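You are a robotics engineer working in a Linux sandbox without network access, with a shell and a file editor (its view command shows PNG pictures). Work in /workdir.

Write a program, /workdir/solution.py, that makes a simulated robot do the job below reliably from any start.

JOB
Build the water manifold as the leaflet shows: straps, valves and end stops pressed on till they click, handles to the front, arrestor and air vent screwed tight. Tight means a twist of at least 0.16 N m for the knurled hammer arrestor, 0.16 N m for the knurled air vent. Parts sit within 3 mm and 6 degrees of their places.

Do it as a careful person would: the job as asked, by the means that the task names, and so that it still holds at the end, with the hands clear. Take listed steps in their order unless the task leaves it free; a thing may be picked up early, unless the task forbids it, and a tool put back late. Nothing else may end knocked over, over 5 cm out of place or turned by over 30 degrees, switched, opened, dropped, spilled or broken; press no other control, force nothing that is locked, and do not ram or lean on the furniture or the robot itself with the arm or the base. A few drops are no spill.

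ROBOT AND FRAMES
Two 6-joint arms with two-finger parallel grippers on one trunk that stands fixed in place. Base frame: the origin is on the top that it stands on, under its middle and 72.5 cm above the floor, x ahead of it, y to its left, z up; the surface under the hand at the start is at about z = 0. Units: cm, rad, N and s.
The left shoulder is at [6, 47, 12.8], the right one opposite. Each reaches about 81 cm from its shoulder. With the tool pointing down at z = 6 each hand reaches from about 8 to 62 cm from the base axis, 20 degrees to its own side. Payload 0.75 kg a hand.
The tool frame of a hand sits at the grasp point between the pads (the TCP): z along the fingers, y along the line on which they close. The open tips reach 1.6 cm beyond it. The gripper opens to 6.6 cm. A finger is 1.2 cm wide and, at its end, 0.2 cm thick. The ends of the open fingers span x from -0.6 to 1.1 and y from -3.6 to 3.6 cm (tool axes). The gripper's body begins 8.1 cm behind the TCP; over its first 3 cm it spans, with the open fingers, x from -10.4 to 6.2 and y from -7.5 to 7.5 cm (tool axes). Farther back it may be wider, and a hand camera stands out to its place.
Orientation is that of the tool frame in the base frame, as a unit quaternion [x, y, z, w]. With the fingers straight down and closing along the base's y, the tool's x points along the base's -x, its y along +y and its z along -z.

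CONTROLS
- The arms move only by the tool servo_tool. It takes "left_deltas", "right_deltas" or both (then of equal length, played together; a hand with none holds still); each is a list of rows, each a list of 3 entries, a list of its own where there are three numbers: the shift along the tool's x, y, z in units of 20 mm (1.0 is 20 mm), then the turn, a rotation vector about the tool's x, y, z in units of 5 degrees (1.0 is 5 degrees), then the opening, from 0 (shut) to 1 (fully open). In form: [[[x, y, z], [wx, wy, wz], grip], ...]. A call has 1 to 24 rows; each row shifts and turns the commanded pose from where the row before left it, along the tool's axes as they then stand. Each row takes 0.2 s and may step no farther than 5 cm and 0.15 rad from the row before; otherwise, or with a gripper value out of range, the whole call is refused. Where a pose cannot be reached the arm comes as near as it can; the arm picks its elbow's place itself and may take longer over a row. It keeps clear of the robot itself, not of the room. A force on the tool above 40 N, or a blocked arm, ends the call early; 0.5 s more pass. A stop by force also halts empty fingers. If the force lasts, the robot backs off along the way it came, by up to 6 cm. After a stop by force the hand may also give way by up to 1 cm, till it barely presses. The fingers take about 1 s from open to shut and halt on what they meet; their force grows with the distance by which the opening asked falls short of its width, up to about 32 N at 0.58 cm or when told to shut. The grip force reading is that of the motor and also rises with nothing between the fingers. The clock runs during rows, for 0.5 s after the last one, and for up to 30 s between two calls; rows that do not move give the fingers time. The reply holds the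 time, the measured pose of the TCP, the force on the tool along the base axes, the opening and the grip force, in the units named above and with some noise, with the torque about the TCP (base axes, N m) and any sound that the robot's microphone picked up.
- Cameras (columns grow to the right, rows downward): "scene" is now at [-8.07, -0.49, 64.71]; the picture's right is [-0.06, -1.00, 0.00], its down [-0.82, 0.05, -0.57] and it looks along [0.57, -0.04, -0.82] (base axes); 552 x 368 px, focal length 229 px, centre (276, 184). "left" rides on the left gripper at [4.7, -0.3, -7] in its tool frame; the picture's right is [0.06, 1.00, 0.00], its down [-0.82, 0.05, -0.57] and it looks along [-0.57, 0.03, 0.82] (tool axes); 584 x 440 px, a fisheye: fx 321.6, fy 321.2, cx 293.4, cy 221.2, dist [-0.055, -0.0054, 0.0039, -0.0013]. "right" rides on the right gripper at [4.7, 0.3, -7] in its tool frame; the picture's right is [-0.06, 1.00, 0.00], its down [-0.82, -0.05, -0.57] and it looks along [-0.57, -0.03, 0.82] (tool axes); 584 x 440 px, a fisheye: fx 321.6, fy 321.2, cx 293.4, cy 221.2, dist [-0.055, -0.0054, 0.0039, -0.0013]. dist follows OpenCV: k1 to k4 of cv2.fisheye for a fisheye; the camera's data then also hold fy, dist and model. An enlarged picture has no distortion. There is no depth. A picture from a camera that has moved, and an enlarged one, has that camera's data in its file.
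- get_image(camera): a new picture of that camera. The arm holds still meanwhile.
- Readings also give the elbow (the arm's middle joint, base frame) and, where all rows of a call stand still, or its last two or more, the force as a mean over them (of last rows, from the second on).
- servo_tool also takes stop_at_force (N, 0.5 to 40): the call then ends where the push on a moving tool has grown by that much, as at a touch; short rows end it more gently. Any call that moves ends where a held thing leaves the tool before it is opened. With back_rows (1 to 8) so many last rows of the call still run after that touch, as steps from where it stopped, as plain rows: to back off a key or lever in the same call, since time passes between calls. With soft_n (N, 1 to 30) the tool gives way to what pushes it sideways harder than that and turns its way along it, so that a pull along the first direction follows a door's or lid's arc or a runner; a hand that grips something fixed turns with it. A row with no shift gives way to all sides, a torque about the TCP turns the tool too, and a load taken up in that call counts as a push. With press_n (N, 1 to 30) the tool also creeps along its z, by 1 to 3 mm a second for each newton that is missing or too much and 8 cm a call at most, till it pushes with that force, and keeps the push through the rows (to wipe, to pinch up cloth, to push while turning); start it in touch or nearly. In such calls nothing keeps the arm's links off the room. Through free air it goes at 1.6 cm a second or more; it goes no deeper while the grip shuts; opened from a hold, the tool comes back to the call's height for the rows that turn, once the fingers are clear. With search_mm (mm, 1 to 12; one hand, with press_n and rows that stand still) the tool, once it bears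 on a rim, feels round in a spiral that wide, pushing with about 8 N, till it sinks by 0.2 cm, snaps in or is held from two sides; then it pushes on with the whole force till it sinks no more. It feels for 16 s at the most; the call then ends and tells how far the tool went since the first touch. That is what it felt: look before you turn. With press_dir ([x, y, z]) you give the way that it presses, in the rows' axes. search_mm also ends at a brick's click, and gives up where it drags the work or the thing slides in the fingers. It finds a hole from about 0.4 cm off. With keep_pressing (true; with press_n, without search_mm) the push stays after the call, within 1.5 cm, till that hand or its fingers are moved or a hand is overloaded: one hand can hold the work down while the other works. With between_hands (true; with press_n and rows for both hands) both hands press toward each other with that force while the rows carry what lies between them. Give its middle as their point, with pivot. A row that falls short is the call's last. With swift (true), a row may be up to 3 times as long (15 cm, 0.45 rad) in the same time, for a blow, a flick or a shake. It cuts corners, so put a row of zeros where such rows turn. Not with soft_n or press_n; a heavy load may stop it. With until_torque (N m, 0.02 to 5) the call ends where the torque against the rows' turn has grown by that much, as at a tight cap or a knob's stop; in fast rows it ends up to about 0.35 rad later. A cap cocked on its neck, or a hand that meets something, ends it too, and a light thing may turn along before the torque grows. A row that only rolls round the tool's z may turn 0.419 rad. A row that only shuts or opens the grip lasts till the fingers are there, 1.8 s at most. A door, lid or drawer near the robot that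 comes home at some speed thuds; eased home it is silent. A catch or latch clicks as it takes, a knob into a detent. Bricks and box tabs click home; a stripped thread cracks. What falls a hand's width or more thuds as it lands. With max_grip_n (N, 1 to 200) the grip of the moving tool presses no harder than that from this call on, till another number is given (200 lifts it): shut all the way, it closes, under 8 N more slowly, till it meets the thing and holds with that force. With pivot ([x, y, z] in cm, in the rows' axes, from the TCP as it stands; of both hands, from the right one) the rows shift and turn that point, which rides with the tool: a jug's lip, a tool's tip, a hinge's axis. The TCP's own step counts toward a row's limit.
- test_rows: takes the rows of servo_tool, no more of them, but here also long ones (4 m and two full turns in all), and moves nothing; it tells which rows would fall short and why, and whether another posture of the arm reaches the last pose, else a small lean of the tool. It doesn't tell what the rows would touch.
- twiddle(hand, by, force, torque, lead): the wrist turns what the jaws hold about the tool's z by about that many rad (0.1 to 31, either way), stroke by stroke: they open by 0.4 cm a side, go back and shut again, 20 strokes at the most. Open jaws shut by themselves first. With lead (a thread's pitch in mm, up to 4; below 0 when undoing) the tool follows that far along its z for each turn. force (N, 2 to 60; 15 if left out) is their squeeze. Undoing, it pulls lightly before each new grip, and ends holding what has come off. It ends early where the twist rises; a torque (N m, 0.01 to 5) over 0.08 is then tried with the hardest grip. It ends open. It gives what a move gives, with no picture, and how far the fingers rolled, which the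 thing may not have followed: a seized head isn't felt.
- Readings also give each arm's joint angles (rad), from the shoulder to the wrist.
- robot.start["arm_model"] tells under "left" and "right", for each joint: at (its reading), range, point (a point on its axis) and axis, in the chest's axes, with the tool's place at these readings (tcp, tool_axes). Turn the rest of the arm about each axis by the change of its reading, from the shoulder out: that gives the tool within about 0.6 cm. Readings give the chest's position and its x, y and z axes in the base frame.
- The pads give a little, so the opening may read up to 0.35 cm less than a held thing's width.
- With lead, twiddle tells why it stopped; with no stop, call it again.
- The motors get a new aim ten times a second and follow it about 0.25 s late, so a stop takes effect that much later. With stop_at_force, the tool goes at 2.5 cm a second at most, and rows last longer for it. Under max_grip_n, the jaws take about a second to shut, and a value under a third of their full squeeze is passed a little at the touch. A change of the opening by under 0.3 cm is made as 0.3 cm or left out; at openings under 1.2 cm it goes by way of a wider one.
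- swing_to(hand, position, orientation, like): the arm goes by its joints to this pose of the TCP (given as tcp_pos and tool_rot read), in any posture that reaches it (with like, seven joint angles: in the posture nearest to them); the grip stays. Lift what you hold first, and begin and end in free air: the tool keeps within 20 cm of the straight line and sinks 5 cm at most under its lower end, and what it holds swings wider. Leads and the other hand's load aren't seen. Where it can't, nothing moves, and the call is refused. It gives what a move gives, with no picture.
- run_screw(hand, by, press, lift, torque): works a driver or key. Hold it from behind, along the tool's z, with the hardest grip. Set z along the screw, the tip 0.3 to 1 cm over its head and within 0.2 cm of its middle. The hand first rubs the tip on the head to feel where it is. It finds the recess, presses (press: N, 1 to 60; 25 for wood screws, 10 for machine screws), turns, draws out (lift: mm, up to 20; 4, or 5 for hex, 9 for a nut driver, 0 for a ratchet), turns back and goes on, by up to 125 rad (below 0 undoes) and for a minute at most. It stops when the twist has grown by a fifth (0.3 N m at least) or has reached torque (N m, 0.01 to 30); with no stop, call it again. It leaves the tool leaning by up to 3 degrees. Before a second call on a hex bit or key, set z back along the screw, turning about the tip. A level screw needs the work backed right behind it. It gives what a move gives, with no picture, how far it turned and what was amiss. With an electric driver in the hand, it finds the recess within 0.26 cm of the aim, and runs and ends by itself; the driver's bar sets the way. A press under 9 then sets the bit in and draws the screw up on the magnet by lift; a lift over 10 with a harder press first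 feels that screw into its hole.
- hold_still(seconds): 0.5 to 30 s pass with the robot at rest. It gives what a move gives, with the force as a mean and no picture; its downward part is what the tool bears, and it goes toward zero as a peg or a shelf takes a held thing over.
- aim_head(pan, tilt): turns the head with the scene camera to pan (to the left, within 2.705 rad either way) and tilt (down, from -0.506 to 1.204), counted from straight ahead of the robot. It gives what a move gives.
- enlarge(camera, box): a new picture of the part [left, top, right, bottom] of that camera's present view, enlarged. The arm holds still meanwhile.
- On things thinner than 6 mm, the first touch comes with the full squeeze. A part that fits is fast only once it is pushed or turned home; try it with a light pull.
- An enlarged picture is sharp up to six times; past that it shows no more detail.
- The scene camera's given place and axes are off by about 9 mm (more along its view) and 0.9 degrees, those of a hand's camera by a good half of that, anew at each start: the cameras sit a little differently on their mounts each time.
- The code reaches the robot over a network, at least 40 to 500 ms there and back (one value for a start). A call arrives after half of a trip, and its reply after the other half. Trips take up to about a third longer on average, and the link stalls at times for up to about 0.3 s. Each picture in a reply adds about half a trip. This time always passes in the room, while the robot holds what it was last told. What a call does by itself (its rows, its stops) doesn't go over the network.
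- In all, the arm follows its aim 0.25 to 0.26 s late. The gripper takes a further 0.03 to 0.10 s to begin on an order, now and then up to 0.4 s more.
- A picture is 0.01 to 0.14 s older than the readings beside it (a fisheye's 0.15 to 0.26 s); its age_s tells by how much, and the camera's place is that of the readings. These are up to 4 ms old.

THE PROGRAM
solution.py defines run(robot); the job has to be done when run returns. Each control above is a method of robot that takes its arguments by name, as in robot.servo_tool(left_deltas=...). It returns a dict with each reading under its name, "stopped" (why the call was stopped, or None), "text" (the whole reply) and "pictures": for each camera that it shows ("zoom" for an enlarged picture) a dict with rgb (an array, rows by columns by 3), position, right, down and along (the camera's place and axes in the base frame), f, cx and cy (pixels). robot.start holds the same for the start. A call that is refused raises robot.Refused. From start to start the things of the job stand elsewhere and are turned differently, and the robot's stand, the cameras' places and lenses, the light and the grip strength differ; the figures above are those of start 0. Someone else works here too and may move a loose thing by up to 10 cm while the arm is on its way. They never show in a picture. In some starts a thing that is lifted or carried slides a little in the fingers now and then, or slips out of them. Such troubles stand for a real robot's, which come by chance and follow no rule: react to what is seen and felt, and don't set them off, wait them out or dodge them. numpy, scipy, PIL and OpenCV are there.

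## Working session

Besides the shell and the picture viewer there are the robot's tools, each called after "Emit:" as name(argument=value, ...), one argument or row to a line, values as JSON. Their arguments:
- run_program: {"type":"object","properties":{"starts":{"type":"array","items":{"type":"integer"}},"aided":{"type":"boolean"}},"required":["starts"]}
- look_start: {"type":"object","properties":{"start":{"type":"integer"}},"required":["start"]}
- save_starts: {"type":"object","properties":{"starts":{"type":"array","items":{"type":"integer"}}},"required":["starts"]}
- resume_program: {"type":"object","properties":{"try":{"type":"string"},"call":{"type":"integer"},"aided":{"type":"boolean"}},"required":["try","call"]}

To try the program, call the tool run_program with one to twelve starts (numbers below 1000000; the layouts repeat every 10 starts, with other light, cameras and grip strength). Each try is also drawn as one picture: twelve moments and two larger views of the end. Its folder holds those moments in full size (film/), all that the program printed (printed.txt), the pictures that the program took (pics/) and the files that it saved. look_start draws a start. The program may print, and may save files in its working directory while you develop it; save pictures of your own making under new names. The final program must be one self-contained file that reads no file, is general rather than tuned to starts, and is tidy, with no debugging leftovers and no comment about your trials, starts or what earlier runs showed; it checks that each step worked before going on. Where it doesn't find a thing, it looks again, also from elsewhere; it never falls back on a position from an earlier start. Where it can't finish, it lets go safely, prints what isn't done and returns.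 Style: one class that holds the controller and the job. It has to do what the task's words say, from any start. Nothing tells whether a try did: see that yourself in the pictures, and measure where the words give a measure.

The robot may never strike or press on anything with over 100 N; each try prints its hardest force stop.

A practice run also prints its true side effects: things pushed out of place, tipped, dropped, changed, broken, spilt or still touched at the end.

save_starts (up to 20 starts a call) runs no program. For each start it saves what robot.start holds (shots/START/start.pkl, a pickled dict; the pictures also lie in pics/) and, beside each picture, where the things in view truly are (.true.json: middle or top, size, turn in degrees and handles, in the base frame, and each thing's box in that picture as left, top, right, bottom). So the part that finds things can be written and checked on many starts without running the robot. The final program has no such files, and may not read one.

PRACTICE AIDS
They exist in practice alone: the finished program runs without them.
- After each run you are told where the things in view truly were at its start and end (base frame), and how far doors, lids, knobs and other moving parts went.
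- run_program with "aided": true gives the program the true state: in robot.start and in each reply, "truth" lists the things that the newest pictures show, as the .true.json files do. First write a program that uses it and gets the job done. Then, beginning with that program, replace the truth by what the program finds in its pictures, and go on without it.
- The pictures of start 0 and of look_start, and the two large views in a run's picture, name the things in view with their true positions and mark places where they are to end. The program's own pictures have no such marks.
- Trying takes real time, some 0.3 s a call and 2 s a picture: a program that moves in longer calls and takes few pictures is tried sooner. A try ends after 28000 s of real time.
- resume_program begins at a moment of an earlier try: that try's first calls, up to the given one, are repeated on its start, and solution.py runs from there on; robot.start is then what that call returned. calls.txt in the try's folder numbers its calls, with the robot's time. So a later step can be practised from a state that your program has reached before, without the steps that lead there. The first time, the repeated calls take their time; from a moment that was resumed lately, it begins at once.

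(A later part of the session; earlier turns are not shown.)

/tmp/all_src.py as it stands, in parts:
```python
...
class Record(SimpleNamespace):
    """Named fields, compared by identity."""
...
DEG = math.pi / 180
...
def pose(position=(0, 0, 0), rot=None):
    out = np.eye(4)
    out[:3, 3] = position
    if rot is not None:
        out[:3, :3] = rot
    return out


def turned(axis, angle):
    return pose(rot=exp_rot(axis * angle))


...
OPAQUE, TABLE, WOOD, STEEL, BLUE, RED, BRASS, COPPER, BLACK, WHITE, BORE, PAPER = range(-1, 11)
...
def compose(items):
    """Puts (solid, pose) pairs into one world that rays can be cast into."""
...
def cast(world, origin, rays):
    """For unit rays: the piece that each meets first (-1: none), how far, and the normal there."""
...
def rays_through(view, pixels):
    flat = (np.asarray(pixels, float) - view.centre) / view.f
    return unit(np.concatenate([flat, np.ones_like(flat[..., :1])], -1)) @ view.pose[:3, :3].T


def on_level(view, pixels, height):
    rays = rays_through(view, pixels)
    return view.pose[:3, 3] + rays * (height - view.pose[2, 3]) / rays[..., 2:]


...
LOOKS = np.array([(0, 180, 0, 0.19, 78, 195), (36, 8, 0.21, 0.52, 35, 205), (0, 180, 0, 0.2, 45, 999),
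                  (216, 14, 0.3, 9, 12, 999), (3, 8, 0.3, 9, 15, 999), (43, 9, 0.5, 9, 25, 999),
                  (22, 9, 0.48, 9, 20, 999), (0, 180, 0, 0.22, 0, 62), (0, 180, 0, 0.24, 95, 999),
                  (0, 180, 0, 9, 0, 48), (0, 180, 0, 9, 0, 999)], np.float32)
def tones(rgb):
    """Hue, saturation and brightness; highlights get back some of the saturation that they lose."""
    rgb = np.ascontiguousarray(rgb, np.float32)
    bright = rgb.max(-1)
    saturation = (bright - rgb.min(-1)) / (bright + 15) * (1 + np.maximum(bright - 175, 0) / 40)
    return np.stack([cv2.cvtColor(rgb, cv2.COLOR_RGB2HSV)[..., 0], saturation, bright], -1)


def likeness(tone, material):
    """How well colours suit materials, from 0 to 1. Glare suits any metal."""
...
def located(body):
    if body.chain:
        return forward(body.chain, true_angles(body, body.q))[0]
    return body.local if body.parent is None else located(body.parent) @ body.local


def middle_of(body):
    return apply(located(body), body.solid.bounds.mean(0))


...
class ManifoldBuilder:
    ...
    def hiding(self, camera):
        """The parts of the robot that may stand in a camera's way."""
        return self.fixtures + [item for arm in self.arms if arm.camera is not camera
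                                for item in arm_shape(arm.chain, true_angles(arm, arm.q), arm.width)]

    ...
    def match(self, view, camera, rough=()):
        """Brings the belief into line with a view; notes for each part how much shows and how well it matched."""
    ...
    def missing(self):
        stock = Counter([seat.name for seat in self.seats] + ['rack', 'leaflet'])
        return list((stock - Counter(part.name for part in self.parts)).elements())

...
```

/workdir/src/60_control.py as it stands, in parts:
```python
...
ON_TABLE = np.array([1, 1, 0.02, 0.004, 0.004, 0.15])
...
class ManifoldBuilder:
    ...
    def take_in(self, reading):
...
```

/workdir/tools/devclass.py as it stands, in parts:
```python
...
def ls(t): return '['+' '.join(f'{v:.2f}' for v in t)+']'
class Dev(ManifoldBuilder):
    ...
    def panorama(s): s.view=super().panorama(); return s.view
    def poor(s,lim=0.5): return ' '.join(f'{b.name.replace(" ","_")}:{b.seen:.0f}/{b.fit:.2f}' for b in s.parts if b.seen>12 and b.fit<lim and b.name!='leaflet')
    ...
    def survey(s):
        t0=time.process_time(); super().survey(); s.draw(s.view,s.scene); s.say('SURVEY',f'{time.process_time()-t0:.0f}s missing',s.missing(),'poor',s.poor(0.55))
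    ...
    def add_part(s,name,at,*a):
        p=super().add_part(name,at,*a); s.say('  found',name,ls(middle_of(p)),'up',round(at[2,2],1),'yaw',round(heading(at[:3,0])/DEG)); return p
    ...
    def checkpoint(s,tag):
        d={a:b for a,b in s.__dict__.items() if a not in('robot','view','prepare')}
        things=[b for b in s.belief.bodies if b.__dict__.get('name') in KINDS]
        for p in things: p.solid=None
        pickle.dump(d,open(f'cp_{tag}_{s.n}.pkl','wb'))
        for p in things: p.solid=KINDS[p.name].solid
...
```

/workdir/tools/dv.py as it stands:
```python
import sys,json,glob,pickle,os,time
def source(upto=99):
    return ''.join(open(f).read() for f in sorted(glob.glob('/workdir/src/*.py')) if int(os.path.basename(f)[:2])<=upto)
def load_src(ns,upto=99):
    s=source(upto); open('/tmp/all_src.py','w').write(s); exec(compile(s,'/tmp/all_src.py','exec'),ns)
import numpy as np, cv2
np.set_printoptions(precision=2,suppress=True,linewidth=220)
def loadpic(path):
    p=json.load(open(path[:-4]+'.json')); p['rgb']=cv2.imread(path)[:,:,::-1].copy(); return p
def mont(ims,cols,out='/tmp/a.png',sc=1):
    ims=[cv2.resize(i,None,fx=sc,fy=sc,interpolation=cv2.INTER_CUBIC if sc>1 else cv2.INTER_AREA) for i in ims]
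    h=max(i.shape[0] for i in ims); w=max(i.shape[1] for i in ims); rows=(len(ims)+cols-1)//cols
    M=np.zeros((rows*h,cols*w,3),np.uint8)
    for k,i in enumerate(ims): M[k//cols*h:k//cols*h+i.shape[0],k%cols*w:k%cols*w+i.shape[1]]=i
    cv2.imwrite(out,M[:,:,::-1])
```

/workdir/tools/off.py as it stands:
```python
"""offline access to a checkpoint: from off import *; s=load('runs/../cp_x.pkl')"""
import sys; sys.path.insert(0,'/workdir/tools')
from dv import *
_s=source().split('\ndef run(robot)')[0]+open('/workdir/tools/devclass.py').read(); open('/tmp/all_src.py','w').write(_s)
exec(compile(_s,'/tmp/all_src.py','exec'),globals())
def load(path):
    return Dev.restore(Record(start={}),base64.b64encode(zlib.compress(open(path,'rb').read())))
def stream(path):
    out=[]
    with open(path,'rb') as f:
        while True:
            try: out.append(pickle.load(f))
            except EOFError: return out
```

```bash
cd /workdir && cat > tools/rec.py <<'E'
import sys; sys.path.insert(0,'/workdir/tools')
from off import *
NAMES={'blue manifold bar':'blue bar','red manifold bar':'red bar','blue pex pipe':'blue pipe','red pex pipe':'red pipe','blue shut-off valve':'blue valve','red shut-off valve':'red valve','knurled hammer arrestor':'arrestor','brass end stop':'end stop'}
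def truth(k):
    T=[]
    for f in glob.glob(f'/workdir/shots/{k%10}/pics/*.true.json'):
        for t in json.load(open(f))['things']:
            n=NAMES.get(t['name'],t['name'])
            if not any(n==m and np.linalg.norm(np.array(t['centre'])-c)<0.5 for m,c in T): T.append((n,np.array(t['centre'])))
    return T
def recs(): return sorted(glob.glob('/workdir/runs/*/rec.pkl'),key=lambda f:int(f.split('start')[1].split('/')[0])%10)
def opened(f):
    st,R=pickle.load(open(f,'rb'))
    R=[(c,r,dict(p,rgb=cv2.imdecode(p['rgb'],1))) for c,r,p in R]
    k=int(f.split('start')[1].split('/')[0]); return k,st,R
def feed(s,R):
    it=iter(R)
    def pic(*a):
        c,r,p=next(it); s.take_in(r); return p
    s.picture=pic
os.makedirs('/tmp/rec',exist_ok=True); os.chdir('/tmp/rec')
E
cat > tools/rec_survey.py <<'E'
from rec import *
for f in recs()[int(sys.argv[1])::2]:
    k,st,R=opened(f); s=Dev(Record(start=st)); feed(s,R[:5]); s.n=k; t0=time.time(); s.survey(); del s.picture
    print(k,f'{time.time()-t0:.0f}s missing',s.missing(),'|',' '.join(f'{p.name}{ls(middle_of(p)[:2])}{"L" if located(p)[2,2]<0.5 else ""}{p.seen:.0f}/{p.fit:.2f}' for p in s.parts if p.name in('vent','strap','end stop') or p.fit<0.45 and p.name!='leaflet'),flush=True)
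    s.checkpoint('S')
E
export OMP_NUM_THREADS=1; cd tools; python rec_survey.py 0 > /tmp/p1.txt 2>&1 & python rec_survey.py 1 > /tmp/p2.txt 2>&1; wait; cat /tmp/p1.txt /tmp/p2.txt; python -c "
from rec import *
for k in range(10): print(k,[(n,c.tolist()) for n,c in truth(k) if n not in NAMES.values() or n=='end stop'])"
```

```text
100 36s missing ['vent', 'blue valve', 'blue valve', 'blue valve', 'blue valve', 'red valve', 'red valve', 'blue pipe', 'blue pipe', 'red pipe', 'rack'] | strap[37.29 39.44]55/0.85 strap[34.39 -38.65]55/0.85 end stop[23.61 -31.45]19/0.69 end stop[23.02 -24.14]20/0.86
102 22s missing [] | strap[29.35 36.99]59/0.85 strap[39.60 -34.08]46/0.84 end stop[30.04 -29.30]19/0.76 end stop[25.05 -27.76]19/0.85 vent[35.42 -28.95]41/0.82
104 24s missing [] | strap[22.72 35.27]63/0.84 end stop[25.00 -28.31]19/0.85 strap[32.24 -47.35]53/0.86 vent[43.62 -37.51]45/0.84 end stop[20.32 -41.05]19/0.65
106 25s missing [] | strap[34.19 -45.24]52/0.86 strap[29.88 30.40]62/0.81 end stop[28.64 -33.87]21/0.82 end stop[28.76 -28.19]19/0.79 vent[40.45 -36.02]42/0.82
108 37s missing ['vent', 'blue valve', 'blue pipe', 'blue pipe', 'blue pipe', 'red pipe', 'rack'] | strap[37.72 -41.89]53/0.86 strap[39.58 32.42]55/0.77 end stop[27.21 -38.59]21/0.81 end stop[22.80 -27.71]20/0.81
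101 26s missing [] | strap[29.55 -47.87]54/0.87 strap[30.08 35.99]59/0.86 end stop[31.14 -29.64]20/0.82 end stop[36.48 -30.70]22/0.84 vent[42.56 -41.08]L45/0.75
103 31s missing [] | strap[26.93 34.85]58/0.84 strap[32.68 -43.42]46/0.81 end stop[24.03 -31.66]19/0.85 vent[50.08 -35.00]44/0.83 end stop[40.69 -28.53]10/0.85
105 32s missing ['vent'] | strap[30.31 38.76]58/0.81 end stop[45.22 -28.59]23/0.81 end stop[26.25 -21.92]20/0.79 strap[44.75 -35.04]53/0.84
7 25s missing ['vent'] | strap[27.43 -46.70]56/0.82 strap[31.12 28.98]63/0.82 end stop[20.92 -37.27]19/0.73 end stop[19.95 -26.92]20/0.82
109 39s missing ['vent', 'blue valve', 'blue valve', 'blue valve', 'red valve', 'blue pipe', 'blue pipe', 'blue pipe', 'blue pipe', 'red pipe', 'red pipe', 'rack'] | strap[31.23 -43.51]55/0.87 strap[35.93 33.43]56/0.84 end stop[7.95 -28.76]20/0.57 end stop[24.00 19.57]L22/0.47
0 [('end stop', [23.3, -24.1, 1.5])]
1 [('end stop', [30.7, -28.8, 1.5])]
2 [('end stop', [25.3, -28.3, 1.5])]
3 [('end stop', [40.0, -28.2, 1.5])]
4 [('end stop', [24.4, -28.2, 1.5])]
5 [('end stop', [26.1, -21.8, 1.5])]
6 [('end stop', [27.6, -27.6, 1.5])]
7 [('end stop', [20.4, -26.3, 1.5])]
8 [('end stop', [22.7, -27.7, 1.5])]
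9 [('end stop', [18.9, -28.6, 1.5])]
```

```bash
cd /workdir && python -c "
import cv2,numpy as np
L=[cv2.resize(cv2.imread(f'/tmp/rec/ov_{k:04d}_scene.jpg')[200:900,280:1380],None,fx=0.8,fy=0.8,interpolation=cv2.INTER_AREA) for k in (100,108,109,105)]
cv2.imwrite('/tmp/a.png',np.vstack([np.hstack(L[:2]),np.hstack(L[2:])]))"
```

```text
(no output)
```

View /tmp/a.png

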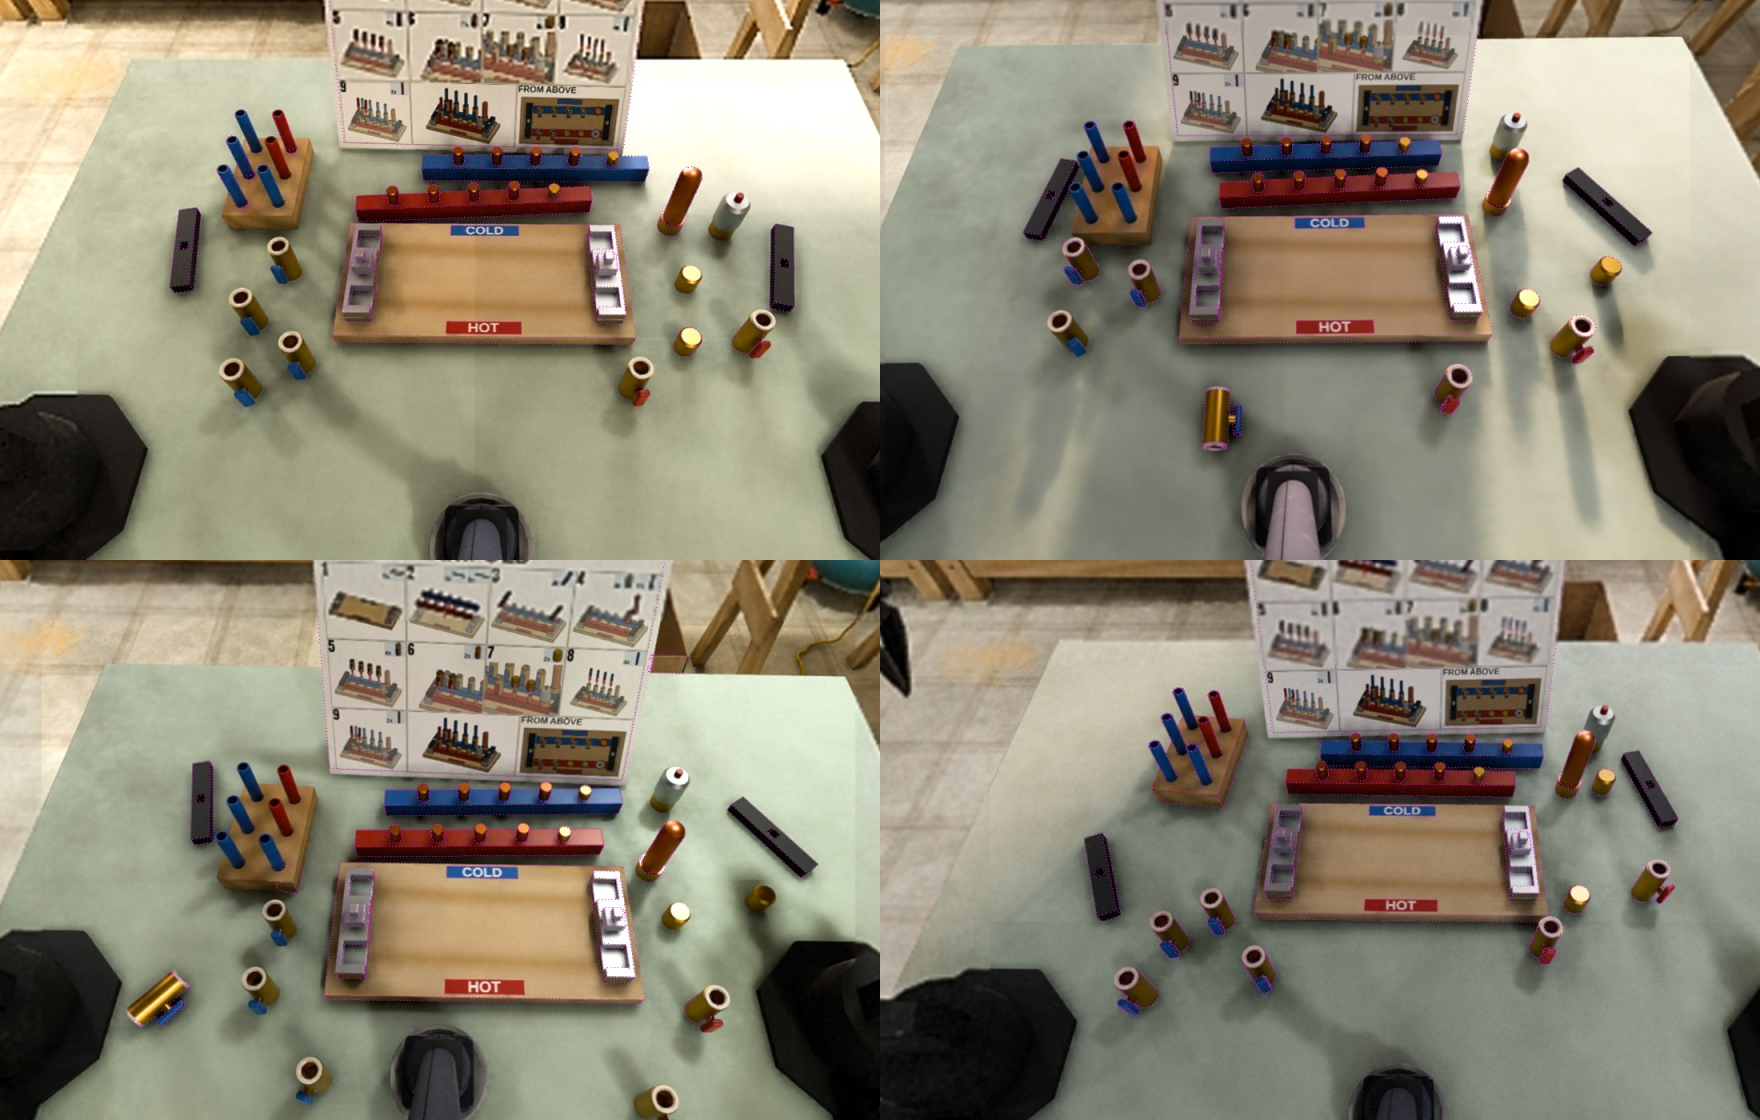

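```bash
cd /workdir/tools && cat > mk_layouts.py <<'E'
from rec import *
src={0:'/tmp/os/cp_L_10.pkl',1:'/tmp/rec/cp_S_101.pkl',2:'/tmp/rec/cp_S_102.pkl',3:'/tmp/rec/cp_S_103.pkl',4:'/tmp/rec/cp_S_104.pkl',5:'/tmp/rec/cp_S_105.pkl',6:'/tmp/rec/cp_S_106.pkl',7:'/tmp/os/cp_L_17.pkl',8:'/tmp/os/cp_L_18.pkl',9:'/tmp/os/cp_L_19.pkl'}
L={}
for k,f in src.items():
    s=load(f); P=[(p.name,located(p)) for p in s.parts]; T=truth(k); A=[];B=[]
    for n,c in T:
        if 'pipe' in n or n in('arrestor','end stop') or 'bar' in n:
            d=[middle_of(p) for p in s.parts if p.name==n]; m=min(d,key=lambda m:np.linalg.norm(m-c)); A.append(m[:2]);B.append(c[:2])
    M=cv2.estimateAffinePartial2D(np.array(A),np.array(B),method=cv2.LMEDS)[0]; a=math.atan2(M[1,0],M[0,0])
    def fix(at):
        o=turned(Z,a)@at; o[:2,3]=M@np.r_[at[:2,3],1]; o[2,3]=at[2,3]; return o
    L[k]=[(n,fix(at)) for n,at in P]
    print(k,np.abs(np.c_[np.array(A),np.ones(len(A))]@M.T-B).max().round(2),[(n,at[:2,3].round(1).tolist(),round(at[2,2])) for n,at in L[k] if n in('board','vent','end stop')])
def put(k,n,at,near=None):
    if near is not None: L[k]=[(m,b) for m,b in L[k] if not(m==n and np.linalg.norm(b[:2,3]-near)<8)]
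    L[k].append((n,at))
s=load('/tmp/rec/cp_S_109.pkl'); k,st,R=opened('/workdir/runs/028_start109/rec.pkl'); feed(s,R[:5]); v=s.panorama()
px=lambda u,w:np.array([u/0.8+280,w/0.8+200]); d=next(at for n,at in L[9] if n=='board')[:3,3]-located(s.board)[:3,3]
put(9,'vent',pose(on_level(v,px(677,776-560),6.2)*(1,1,0)+d),(17,-31)); put(9,'end stop',pose(on_level(v,px(763,893-560),2.9)*(1,1,0)+d),(66,-42)); put(9,'blue valve',pose((-0.7+0.62*math.cos(-18*DEG),12.9+0.62*math.sin(-18*DEG),0))@turned(Z,-108*DEG))
s=load('/tmp/rec/cp_S_105.pkl'); k,st,R=opened('/workdir/runs/028_start105/rec.pkl'); feed(s,R[:5]); v=s.panorama(); d=next(at for n,at in L[5] if n=='board')[:3,3]-located(s.board)[:3,3]
put(5,'vent',pose(on_level(v,px(1604-880,714-560),6.2)*(1,1,0)+d))
for k in (5,9): print(k,len(L[k]),[(n,at[:2,3].round(1).tolist(),round(at[2,2])) for n,at in L[k] if n in('board','vent','end stop')])
pickle.dump(L,open('/workdir/layouts.pkl','wb'))
E
python mk_layouts.py
cat >> rec.py <<'E'
def populate(s,k,doubt=0.25):
    for n,at in pickle.load(open('/workdir/layouts.pkl','rb'))[k%10]:
        p=s.add_part(n,at,None,ON_TABLE*doubt)
        if n=='board': s.seats[0].part,s.seats[0].done=p,True
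def old(k):
    L=pickle.load(open(f'/workdir/runs/009_start{k}/log.pkl','rb'))['log']; st=pickle.load(open(f'/workdir/shots/{k%10}/start.pkl','rb'))
    return k,st,[('scene',l['r'],l['pic']) for l in L[:5]]
def everything():
    for f in recs(): yield lambda f=f: opened(f)
    for k in range(10,20): yield lambda k=k: old(k)
E
cat > rec_col.py <<'E'
from rec import *
out={}
for get in list(everything())[int(sys.argv[1])::2]:
    k,st,R=get(); s=Dev(Record(start=st)); s.n=k; populate(s,k); feed(s,R); v=s.panorama(); s.match(v,s.scene,[[p for p in s.parts if p.name!='leaflet']]); s.match(v,s.scene)
    print(k,s.poor(0.5),flush=True)
    items=[(p.solid,located(p)) for p in s.parts]+s.hiding(s.scene); w=compose(items)
    g=np.stack(np.meshgrid(np.arange(200,1400,2),np.arange(200,1000,2)),-1); rays=rays_through(v,g)
    met=np.concatenate([cast(w,v.pose[:3,3],r)[0] for r in np.array_split(rays.reshape(-1,3),12)]).reshape(g.shape[:2])
    mat=w.material[met]; own=np.array([p.name for p in s.parts]+['x']*len(items))[w.owner[met]]
    P=on_level(v,g,0); mat[(mat==TABLE)&~((P[...,0]>-5)&(P[...,0]<55)&(np.abs(P[...,1])<42))]=-1
    mat=np.where((own=='rack'),20,np.where((own=='vent')&(mat==STEEL),21,mat))
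    rgb=v.rgb[g[...,1],g[...,0]]; D={}
    for m in np.unique(mat):
        mask=cv2.erode((mat==m).astype(np.uint8),np.ones((2,2) if m==WHITE else (3,3)))>0
        if m>=0 and mask.any(): x=rgb[mask]; D[m]=x[::len(x)//3000+1]
    out[k]=D
pickle.dump(out,open(f'col{sys.argv[1]}.pkl','wb'))
E
export OMP_NUM_THREADS=1;  python rec_col.py 0 > /tmp/p1.txt 2>&1 & python rec_col.py 1 > /tmp/p2.txt 2>&1; wait; cat /tmp/p1.txt /tmp/p2.txt
```

```text
0 0.08 [('board', [32.1, 0.0], 1), ('end stop', [32.1, -25.7], 1), ('end stop', [23.2, -24.1], 1), ('vent', [41.0, -32.0], 1)]
1 0.06 [('board', [27.1, -4.9], 1), ('end stop', [30.7, -28.8], 1), ('end stop', [36.0, -29.8], 1), ('vent', [41.1, -43.5], 0)]
2 0.16 [('board', [27.1, -5.0], 1), ('end stop', [30.4, -30.0], 1), ('end stop', [25.4, -28.5], 1), ('vent', [35.8, -29.6], 1)]
3 0.05 [('board', [27.0, -5.0], 1), ('end stop', [23.4, -31.3], 1), ('vent', [49.4, -34.6], 1), ('end stop', [40.1, -28.2], 1)]
4 0.05 [('board', [27.1, -5.0], 1), ('end stop', [24.4, -28.2], 1), ('vent', [43.0, -37.3], 1), ('end stop', [19.7, -40.9], 1)]
5 0.06 [('board', [32.1, 0.0], 1), ('end stop', [45.1, -28.2], 1), ('end stop', [26.0, -21.8], 1)]
6 0.1 [('board', [27.1, -5.0], 1), ('end stop', [27.4, -33.2], 1), ('end stop', [27.5, -27.5], 1), ('vent', [39.2, -35.2], 1)]
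7 0.05 [('board', [17.1, -5.0], 1), ('end stop', [21.4, -36.5], 1), ('end stop', [20.4, -26.3], 1), ('vent', [31.2, -39.3], 1)]
8 0.19 [('board', [26.9, -4.9], 1), ('end stop', [26.8, -38.4], 1), ('end stop', [22.5, -27.6], 1), ('vent', [47.6, -30.2], 1)]
9 11.18 [('board', [16.9, -5.0], 1), ('end stop', [65.2, -41.1], 0), ('end stop', [21.2, -39.8], 1), ('vent', [19.1, -27.7], 0)]
5 23 [('board', [32.1, 0.0], 1), ('end stop', [45.1, -28.2], 1), ('end stop', [26.0, -21.8], 1), ('vent', [53.0, -28.6], 1)]
9 23 [('board', [16.9, -5.0], 1), ('end stop', [21.2, -39.8], 1), ('vent', [36.3, -30.6], 1), ('end stop', [21.1, -39.3], 1)]
100 
102 
Traceback (most recent call last):
  File "/workdir/tools/rec_col.py", line 12, in <module>
    rgb=v.rgb[g[...,1],g[...,0]]; D={}
        ~~~~~^^^^^^^^^^^^^^^^^^^
IndexError: index 998 is out of bounds for axis 0 with size 998
101 
103 
105 
7 
109 
11 
13 
15 
17 
19 
```

```bash
cd /workdir/tools && python - <<'E'
from rec import *
L=pickle.load(open('/workdir/layouts.pkl','rb')); L[9]=[(n,at) for n,at in L[9] if n!='end stop']+[('end stop',pose((18.9,-28.6,0))),('end stop',pose((21.2,-39.7,0)))]
pickle.dump(L,open('/workdir/layouts.pkl','wb'))
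E
sed -i 's/np.arange(200,1000,2)/np.arange(200,950,2)/;s/np.arange(200,1400,2)/np.arange(200,1380,2)/' rec_col.py
export OMP_NUM_THREADS=1;  python rec_col.py 0 > /tmp/p1.txt 2>&1 & python rec_col.py 1 > /tmp/p2.txt 2>&1; wait; cat /tmp/p1.txt /tmp/p2.txt | tr '\n' ';'
python - <<'E'
from rec import *
C={**pickle.load(open('col0.pkl','rb')),**pickle.load(open('col1.pkl','rb'))}
print()
for k,D in sorted(C.items()):
    print(f'{k:4d}',np.median(D[TABLE],0).round().astype(int),' | '.join(f'{n} '+'%3.0f %.2f %3.0f'%tuple(np.median(tones(D[m][None])[0],0)) for n,m in (('tab',TABLE),('wood',WOOD),('rack',20),('brass',BRASS),('cop',COPPER),('wh',WHITE),('vent',21),('blk',BLACK))))
E
```

```text
100 ;102 ;104 ;Traceback (most recent call last):;  File "/workdir/tools/rec_col.py", line 12, in <module>;    rgb=v.rgb[g[...,1],g[...,0]]; D={};        ~~~~~^^^^^^^^^^^^^^^^^^^;IndexError: index 934 is out of bounds for axis 0 with size 934;101 ;103 ;105 ;7 ;109 ;11 ;13 ;15 ;17 ;19 ;Traceback (most recent call last):
  File "<stdin>", line 2, in <module>
FileNotFoundError: [Errno 2] No such file or directory: 'col0.pkl'
```

```bash
cd /workdir/tools && sed -i 's/np.arange(200,950,2)/np.arange(200,min(950,v.rgb.shape[0]),2)/;s/np.arange(200,1380,2)/np.arange(200,min(1380,v.rgb.shape[1]),2)/' rec_col.py
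export OMP_NUM_THREADS=1;  python rec_col.py 0 > /tmp/p1.txt 2>&1; cat /tmp/p1.txt | tr '\n' ';'
python - <<'E'
from rec import *
C={**pickle.load(open('col0.pkl','rb')),**pickle.load(open('col1.pkl','rb'))}
print()
for k,D in sorted(C.items()):
    print(f'{k:4d}',np.median(D[TABLE],0).round().astype(int),' | '.join(f'{n} '+'%3.0f %.2f %3.0f'%tuple(np.median(tones(D[m][None])[0],0)) for n,m in (('tab',TABLE),('wood',WOOD),('rack',20),('brass',BRASS),('cop',COPPER),('wh',WHITE),('vent',21),('blk',BLACK))))
E
```

```text
100 ;102 ;104 ;106 ;108 ;10 ;12 ;14 ;16 ;18 ;
   7 [129 139 128] tab 114 0.08 139 | wood  37 0.25 161 | rack  34 0.45 112 | brass  46 0.69  80 | cop  24 0.75 114 | wh  45 0.09 155 | vent 118 0.10  88 | blk 196 0.04  43
  10 [130 147 133] tab 130 0.10 147 | wood  40 0.29 154 | rack  37 0.45 110 | brass  48 0.74  71 | cop  26 0.77  74 | wh  60 0.08 160 | vent 138 0.12  86 | blk 177 0.05  40
  11 [140 149 136] tab 122 0.08 149 | wood  36 0.24 117 | rack  33 0.45 118 | brass  44 0.71  70 | cop  24 0.73  61 | wh  43 0.08 162 | vent 205 0.13 102 | blk 213 0.11  39
  12 [116 125 115] tab 115 0.07 125 | wood  33 0.30 149 | rack  32 0.46 104 | brass  40 0.74  69 | cop  24 0.74  63 | wh  34 0.10 152 | vent 118 0.08  69 | blk 235 0.04  46
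  13 [115 128 111] tab 103 0.12 128 | wood  37 0.34 136 | rack  35 0.49  96 | brass  44 0.78  69 | cop  25 0.78  67 | wh  45 0.15 153 | vent 107 0.12  85 | blk 145 0.03  32
  14 [113 124 112] tab 117 0.09 124 | wood  36 0.31 141 | rack  35 0.46  89 | brass  44 0.74  64 | cop  24 0.76  66 | wh  44 0.11 142 | vent 138 0.11  84 | blk 183 0.04  30
  15 [87 98 87] tab 113 0.10  98 | wood  37 0.32 107 | rack  36 0.46  73 | brass  44 0.69  47 | cop  24 0.74  54 | wh  47 0.13 112 | vent  79 0.13  83 | blk 156 0.04  26
  16 [134 138 126] tab  79 0.08 138 | wood  31 0.32 152 | rack  31 0.48 119 | brass  40 0.77  84 | cop  22 0.79  80 | wh  30 0.14 165 | vent  88 0.09  93 | blk 323 0.05  34
  17 [125 134 123] tab 110 0.08 134 | wood  33 0.31 155 | rack  32 0.47 103 | brass  44 0.70  73 | cop  23 0.75 107 | wh  35 0.12 158 | vent 131 0.09  80 | blk 215 0.05  39
  18 [111 125 112] tab 122 0.10 125 | wood  37 0.33 131 | rack  36 0.45  95 | brass  44 0.76  67 | cop  24 0.74  72 | wh  51 0.10 149 | vent 158 0.13  96 | blk 199 0.10  38
  19 [112 124 112] tab 118 0.09 124 | wood  37 0.31 139 | rack  35 0.46  92 | brass  43 0.71  68 | cop  24 0.76  64 | wh  45 0.10 143 | vent 143 0.11  79 | blk 195 0.05  38
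 100 [129 131 106] tab  64 0.17 131 | wood  33 0.45 146 | rack  33 0.55 113 | brass  42 0.79  68 | cop  24 0.80  70 | wh  36 0.25 168 | vent  64 0.16  75 | blk  35 0.12  44
 101 [138 153 136] tab 116 0.11 153 | wood  38 0.34 150 | rack  37 0.42 122 | brass  45 0.76  81 | cop  25 0.79  77 | wh  56 0.10 171 | vent 149 0.07 136 | blk 182 0.06  45
 102 [123 135 122] tab 118 0.08 135 | wood  35 0.31 152 | rack  33 0.46 106 | brass  41 0.76  73 | cop  24 0.74  69 | wh  39 0.11 160 | vent 114 0.08  75 | blk 210 0.04  40
 103 [109 124 115] tab 141 0.10 124 | wood  37 0.28 136 | rack  35 0.45  90 | brass  44 0.75  63 | cop  24 0.76  63 | wh  45 0.09 142 | vent 146 0.11  81 | blk 211 0.07  36
 104 [113 122 104] tab  88 0.13 122 | wood  37 0.36 141 | rack  35 0.51  89 | brass  42 0.74  62 | cop  25 0.77  62 | wh  42 0.18 140 | vent 103 0.13  70 | blk  68 0.04  27
 105 [ 99 106  95] tab  96 0.09 106 | wood  32 0.34 119 | rack  32 0.48  83 | brass  43 0.71  55 | cop  23 0.74  58 | wh  34 0.14 124 | vent 130 0.07  66 | blk 207 0.04  25
 106 [101 110  96] tab  99 0.11 110 | wood  36 0.36 120 | rack  33 0.48  95 | brass  41 0.73  57 | cop  23 0.74  55 | wh  42 0.15 133 | vent 123 0.10  73 | blk 174 0.03  26
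 108 [109 112 100] tab  72 0.10 112 | wood  30 0.37 126 | rack  30 0.52  95 | brass  40 0.77  64 | cop  23 0.77  70 | wh  30 0.19 146 | vent  57 0.14  88 | blk  60 0.03  39
 109 [120 126 107] tab  81 0.13 126 | wood  35 0.38 152 | rack  33 0.53  98 | brass  43 0.75  72 | cop  25 0.80  72 | wh  38 0.19 154 | vent  96 0.12  86 | blk  66 0.05  39
```

```bash
cd /workdir/tools && python - <<'E'
from rec import *
C={**pickle.load(open('col0.pkl','rb')),**pickle.load(open('col1.pkl','rb'))}
names=(('tab',TABLE),('wood',WOOD),('rack',20),('steel',STEEL),('blue',BLUE),('red',RED),('brass',BRASS),('cop',COPPER),('blk',BLACK),('wh',WHITE),('bore',BORE),('vent',21))
for mode in (0,1):
  print('mode',mode)
  for n,m in names:
    T=[];LK=[]
    for k,D in sorted(C.items()):
        if m not in D: continue
        t=np.median(D[TABLE],0); g=np.array([113,124,112])/t; g=g/g[1]*(124/t[1])**0.7 if mode else 1
        tn=tones((D[m]*g)[None])[0]; h0=LOOKS[{20:WOOD,21:STEEL}.get(m,m)][0]; LK.append(likeness(tn,{20:WOOD,21:STEEL}.get(m,m)).mean()); tn[:,0]=(tn[:,0]-h0+180)%360-180+h0; T.append(np.percentile(tn,[5,50,95],axis=0))
    T=np.array(T); print(f'{n:6s} like {min(LK):.2f}/{np.mean(LK):.2f}',' | '.join(f'{c}: lo {T[:,0,j].min():.{p}f}..{T[:,0,j].max():.{p}f} med {T[:,1,j].min():.{p}f}..{T[:,1,j].max():.{p}f} hi {T[:,2,j].min():.{p}f}..{T[:,2,j].max():.{p}f}' for j,(c,p) in enumerate((('h',0),('s',2),('v',0)))))
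E
```

```text
mode 0
tab    like 0.94/0.96 h: lo 48..128 med 64..141 hi 69..173 | s: lo 0.05..0.14 med 0.07..0.17 hi 0.10..0.20 | v: lo 59..99 med 98..153 hi 125..186
wood   like 0.99/1.00 h: lo 29..37 med 30..40 hi 33..43 | s: lo 0.21..0.42 med 0.24..0.45 hi 0.34..0.53 | v: lo 60..101 med 107..161 hi 118..171
rack   like 0.74/0.97 h: lo 29..36 med 30..37 hi 35..41 | s: lo 0.35..0.51 med 0.42..0.55 hi 0.50..0.63 | v: lo 44..86 med 73..122 hi 94..165
steel  like 0.89/0.93 h: lo -179..39 med -164..145 hi 31..178 | s: lo 0.00..0.08 med 0.03..0.16 hi 0.20..0.39 | v: lo 31..56 med 70..115 hi 174..244
blue   like 0.95/0.98 h: lo 209..212 med 211..216 hi 216..227 | s: lo 0.26..0.50 med 0.60..0.78 hi 0.75..0.84 | v: lo 13..64 med 58..95 hi 98..169
red    like 0.96/0.98 h: lo -5..5 med 2..7 hi 6..11 | s: lo 0.25..0.60 med 0.60..0.76 hi 0.75..0.83 | v: lo 24..62 med 61..115 hi 99..178
brass  like 0.93/0.97 h: lo 28..40 med 40..48 hi 42..50 | s: lo 0.21..0.67 med 0.69..0.79 hi 0.79..1.12 | v: lo 28..54 med 47..84 hi 199..253
cop    like 0.89/0.94 h: lo 5..15 med 22..26 hi 27..32 | s: lo 0.52..0.62 med 0.73..0.80 hi 0.79..1.22 | v: lo 22..45 med 54..114 hi 118..230
blk    like 0.92/0.98 h: lo -178..21 med -160..134 hi 61..178 | s: lo 0.01..0.06 med 0.03..0.12 hi 0.06..0.29 | v: lo 2..7 med 25..46 hi 44..73
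wh     like 0.89/0.98 h: lo 26..48 med 30..60 hi 34..86 | s: lo 0.03..0.21 med 0.08..0.25 hi 0.14..0.32 | v: lo 76..131 med 112..171 hi 155..206
bore   like 0.96/1.00 h: lo -138..-1 med 15..22 hi 20..29 | s: lo 0.25..0.56 med 0.56..0.69 hi 0.63..0.76 | v: lo 6..23 med 21..37 hi 27..56
vent   like 0.99/1.00 h: lo -174..67 med -152..155 hi 69..175 | s: lo 0.00..0.07 med 0.07..0.16 hi 0.10..0.20 | v: lo 50..77 med 66..136 hi 173..234
mode 1
tab    like 0.94/0.96 h: lo 51..101 med 109..131 hi 122..169 | s: lo 0.06..0.08 med 0.09..0.10 hi 0.11..0.15 | v: lo 59..86 med 116..132 hi 139..188
wood   like 0.96/1.00 h: lo 32..38 med 34..41 hi 37..46 | s: lo 0.19..0.31 med 0.23..0.35 hi 0.32..0.44 | v: lo 58..88 med 100..146 hi 109..157
rack   like 0.93/0.99 h: lo 31..34 med 33..36 hi 37..44 | s: lo 0.34..0.43 med 0.41..0.50 hi 0.51..0.57 | v: lo 41..75 med 89..106 hi 112..171
steel  like 0.83/0.93 h: lo -177..-167 med -165..150 hi 48..177 | s: lo 0.01..0.08 med 0.03..0.15 hi 0.20..0.32 | v: lo 35..50 med 77..105 hi 183..254
blue   like 0.95/0.98 h: lo 209..213 med 211..217 hi 216..227 | s: lo 0.26..0.49 med 0.62..0.77 hi 0.77..0.83 | v: lo 13..60 med 62..89 hi 109..164
red    like 0.95/0.98 h: lo -4..4 med 3..7 hi 7..10 | s: lo 0.23..0.53 med 0.60..0.74 hi 0.74..0.81 | v: lo 21..58 med 59..105 hi 105..164
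brass  like 0.90/0.96 h: lo 29..39 med 41..46 hi 46..51 | s: lo 0.22..0.62 med 0.67..0.77 hi 0.80..1.05 | v: lo 29..47 med 57..73 hi 196..259
cop    like 0.89/0.94 h: lo 5..14 med 22..26 hi 28..31 | s: lo 0.46..0.60 med 0.70..0.79 hi 0.79..0.98 | v: lo 24..43 med 52..104 hi 124..213
blk    like 0.92/0.98 h: lo -176..-152 med -159..85 hi 143..176 | s: lo 0.01..0.05 med 0.02..0.11 hi 0.06..0.30 | v: lo 3..6 med 28..44 hi 44..74
wh     like 0.92/0.98 h: lo 27..48 med 37..73 hi 42..109 | s: lo 0.01..0.12 med 0.07..0.14 hi 0.14..0.28 | v: lo 76..116 med 135..152 hi 165..217
bore   like 0.97/1.00 h: lo -139..-1 med 15..22 hi 21..29 | s: lo 0.22..0.55 med 0.53..0.66 hi 0.63..0.74 | v: lo 5..21 med 19..32 hi 29..49
vent   like 0.92/0.99 h: lo -177..53 med -159..154 hi 79..175 | s: lo 0.01..0.08 med 0.06..0.14 hi 0.12..0.27 | v: lo 49..70 med 69..118 hi 165..243
```

```bash
cd /workdir && ls && wc -l src/* tools/*.py && ls runs | tail -20
```

```text
exp
layouts.pkl
log.txt
pics
runs
shots
solution.py
src
start0
tools
   274 src/10_geom.py
    73 src/20_parts.py
   116 src/30_fit.py
   184 src/35_search.py
    99 src/40_arm.py
   162 src/50_belief.py
   164 src/55_plan.py
   179 src/60_control.py
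   206 src/70_sense.py
   420 src/80_job.py
    52 tools/ba.py
    45 tools/base.py
    10 tools/build.py
    97 tools/devclass.py
    15 tools/dv.py
     4 tools/ed.py
    23 tools/mk_layouts.py
    12 tools/mont.py
    13 tools/off.py
    23 tools/offplan.py
    11 tools/offsurvey.py
    12 tools/plot.py
    35 tools/pm.py
    31 tools/rec.py
    17 tools/rec_col.py
     5 tools/rec_survey.py
  2282 total
018_start0
019_start0
020_start0
021_start0
022_start0
023_start0
024_start0
025_start0
026_start0
027_start7
028_start100
028_start101
028_start102
028_start103
028_start104
028_start105
028_start106
028_start108
028_start109
028_start7
```

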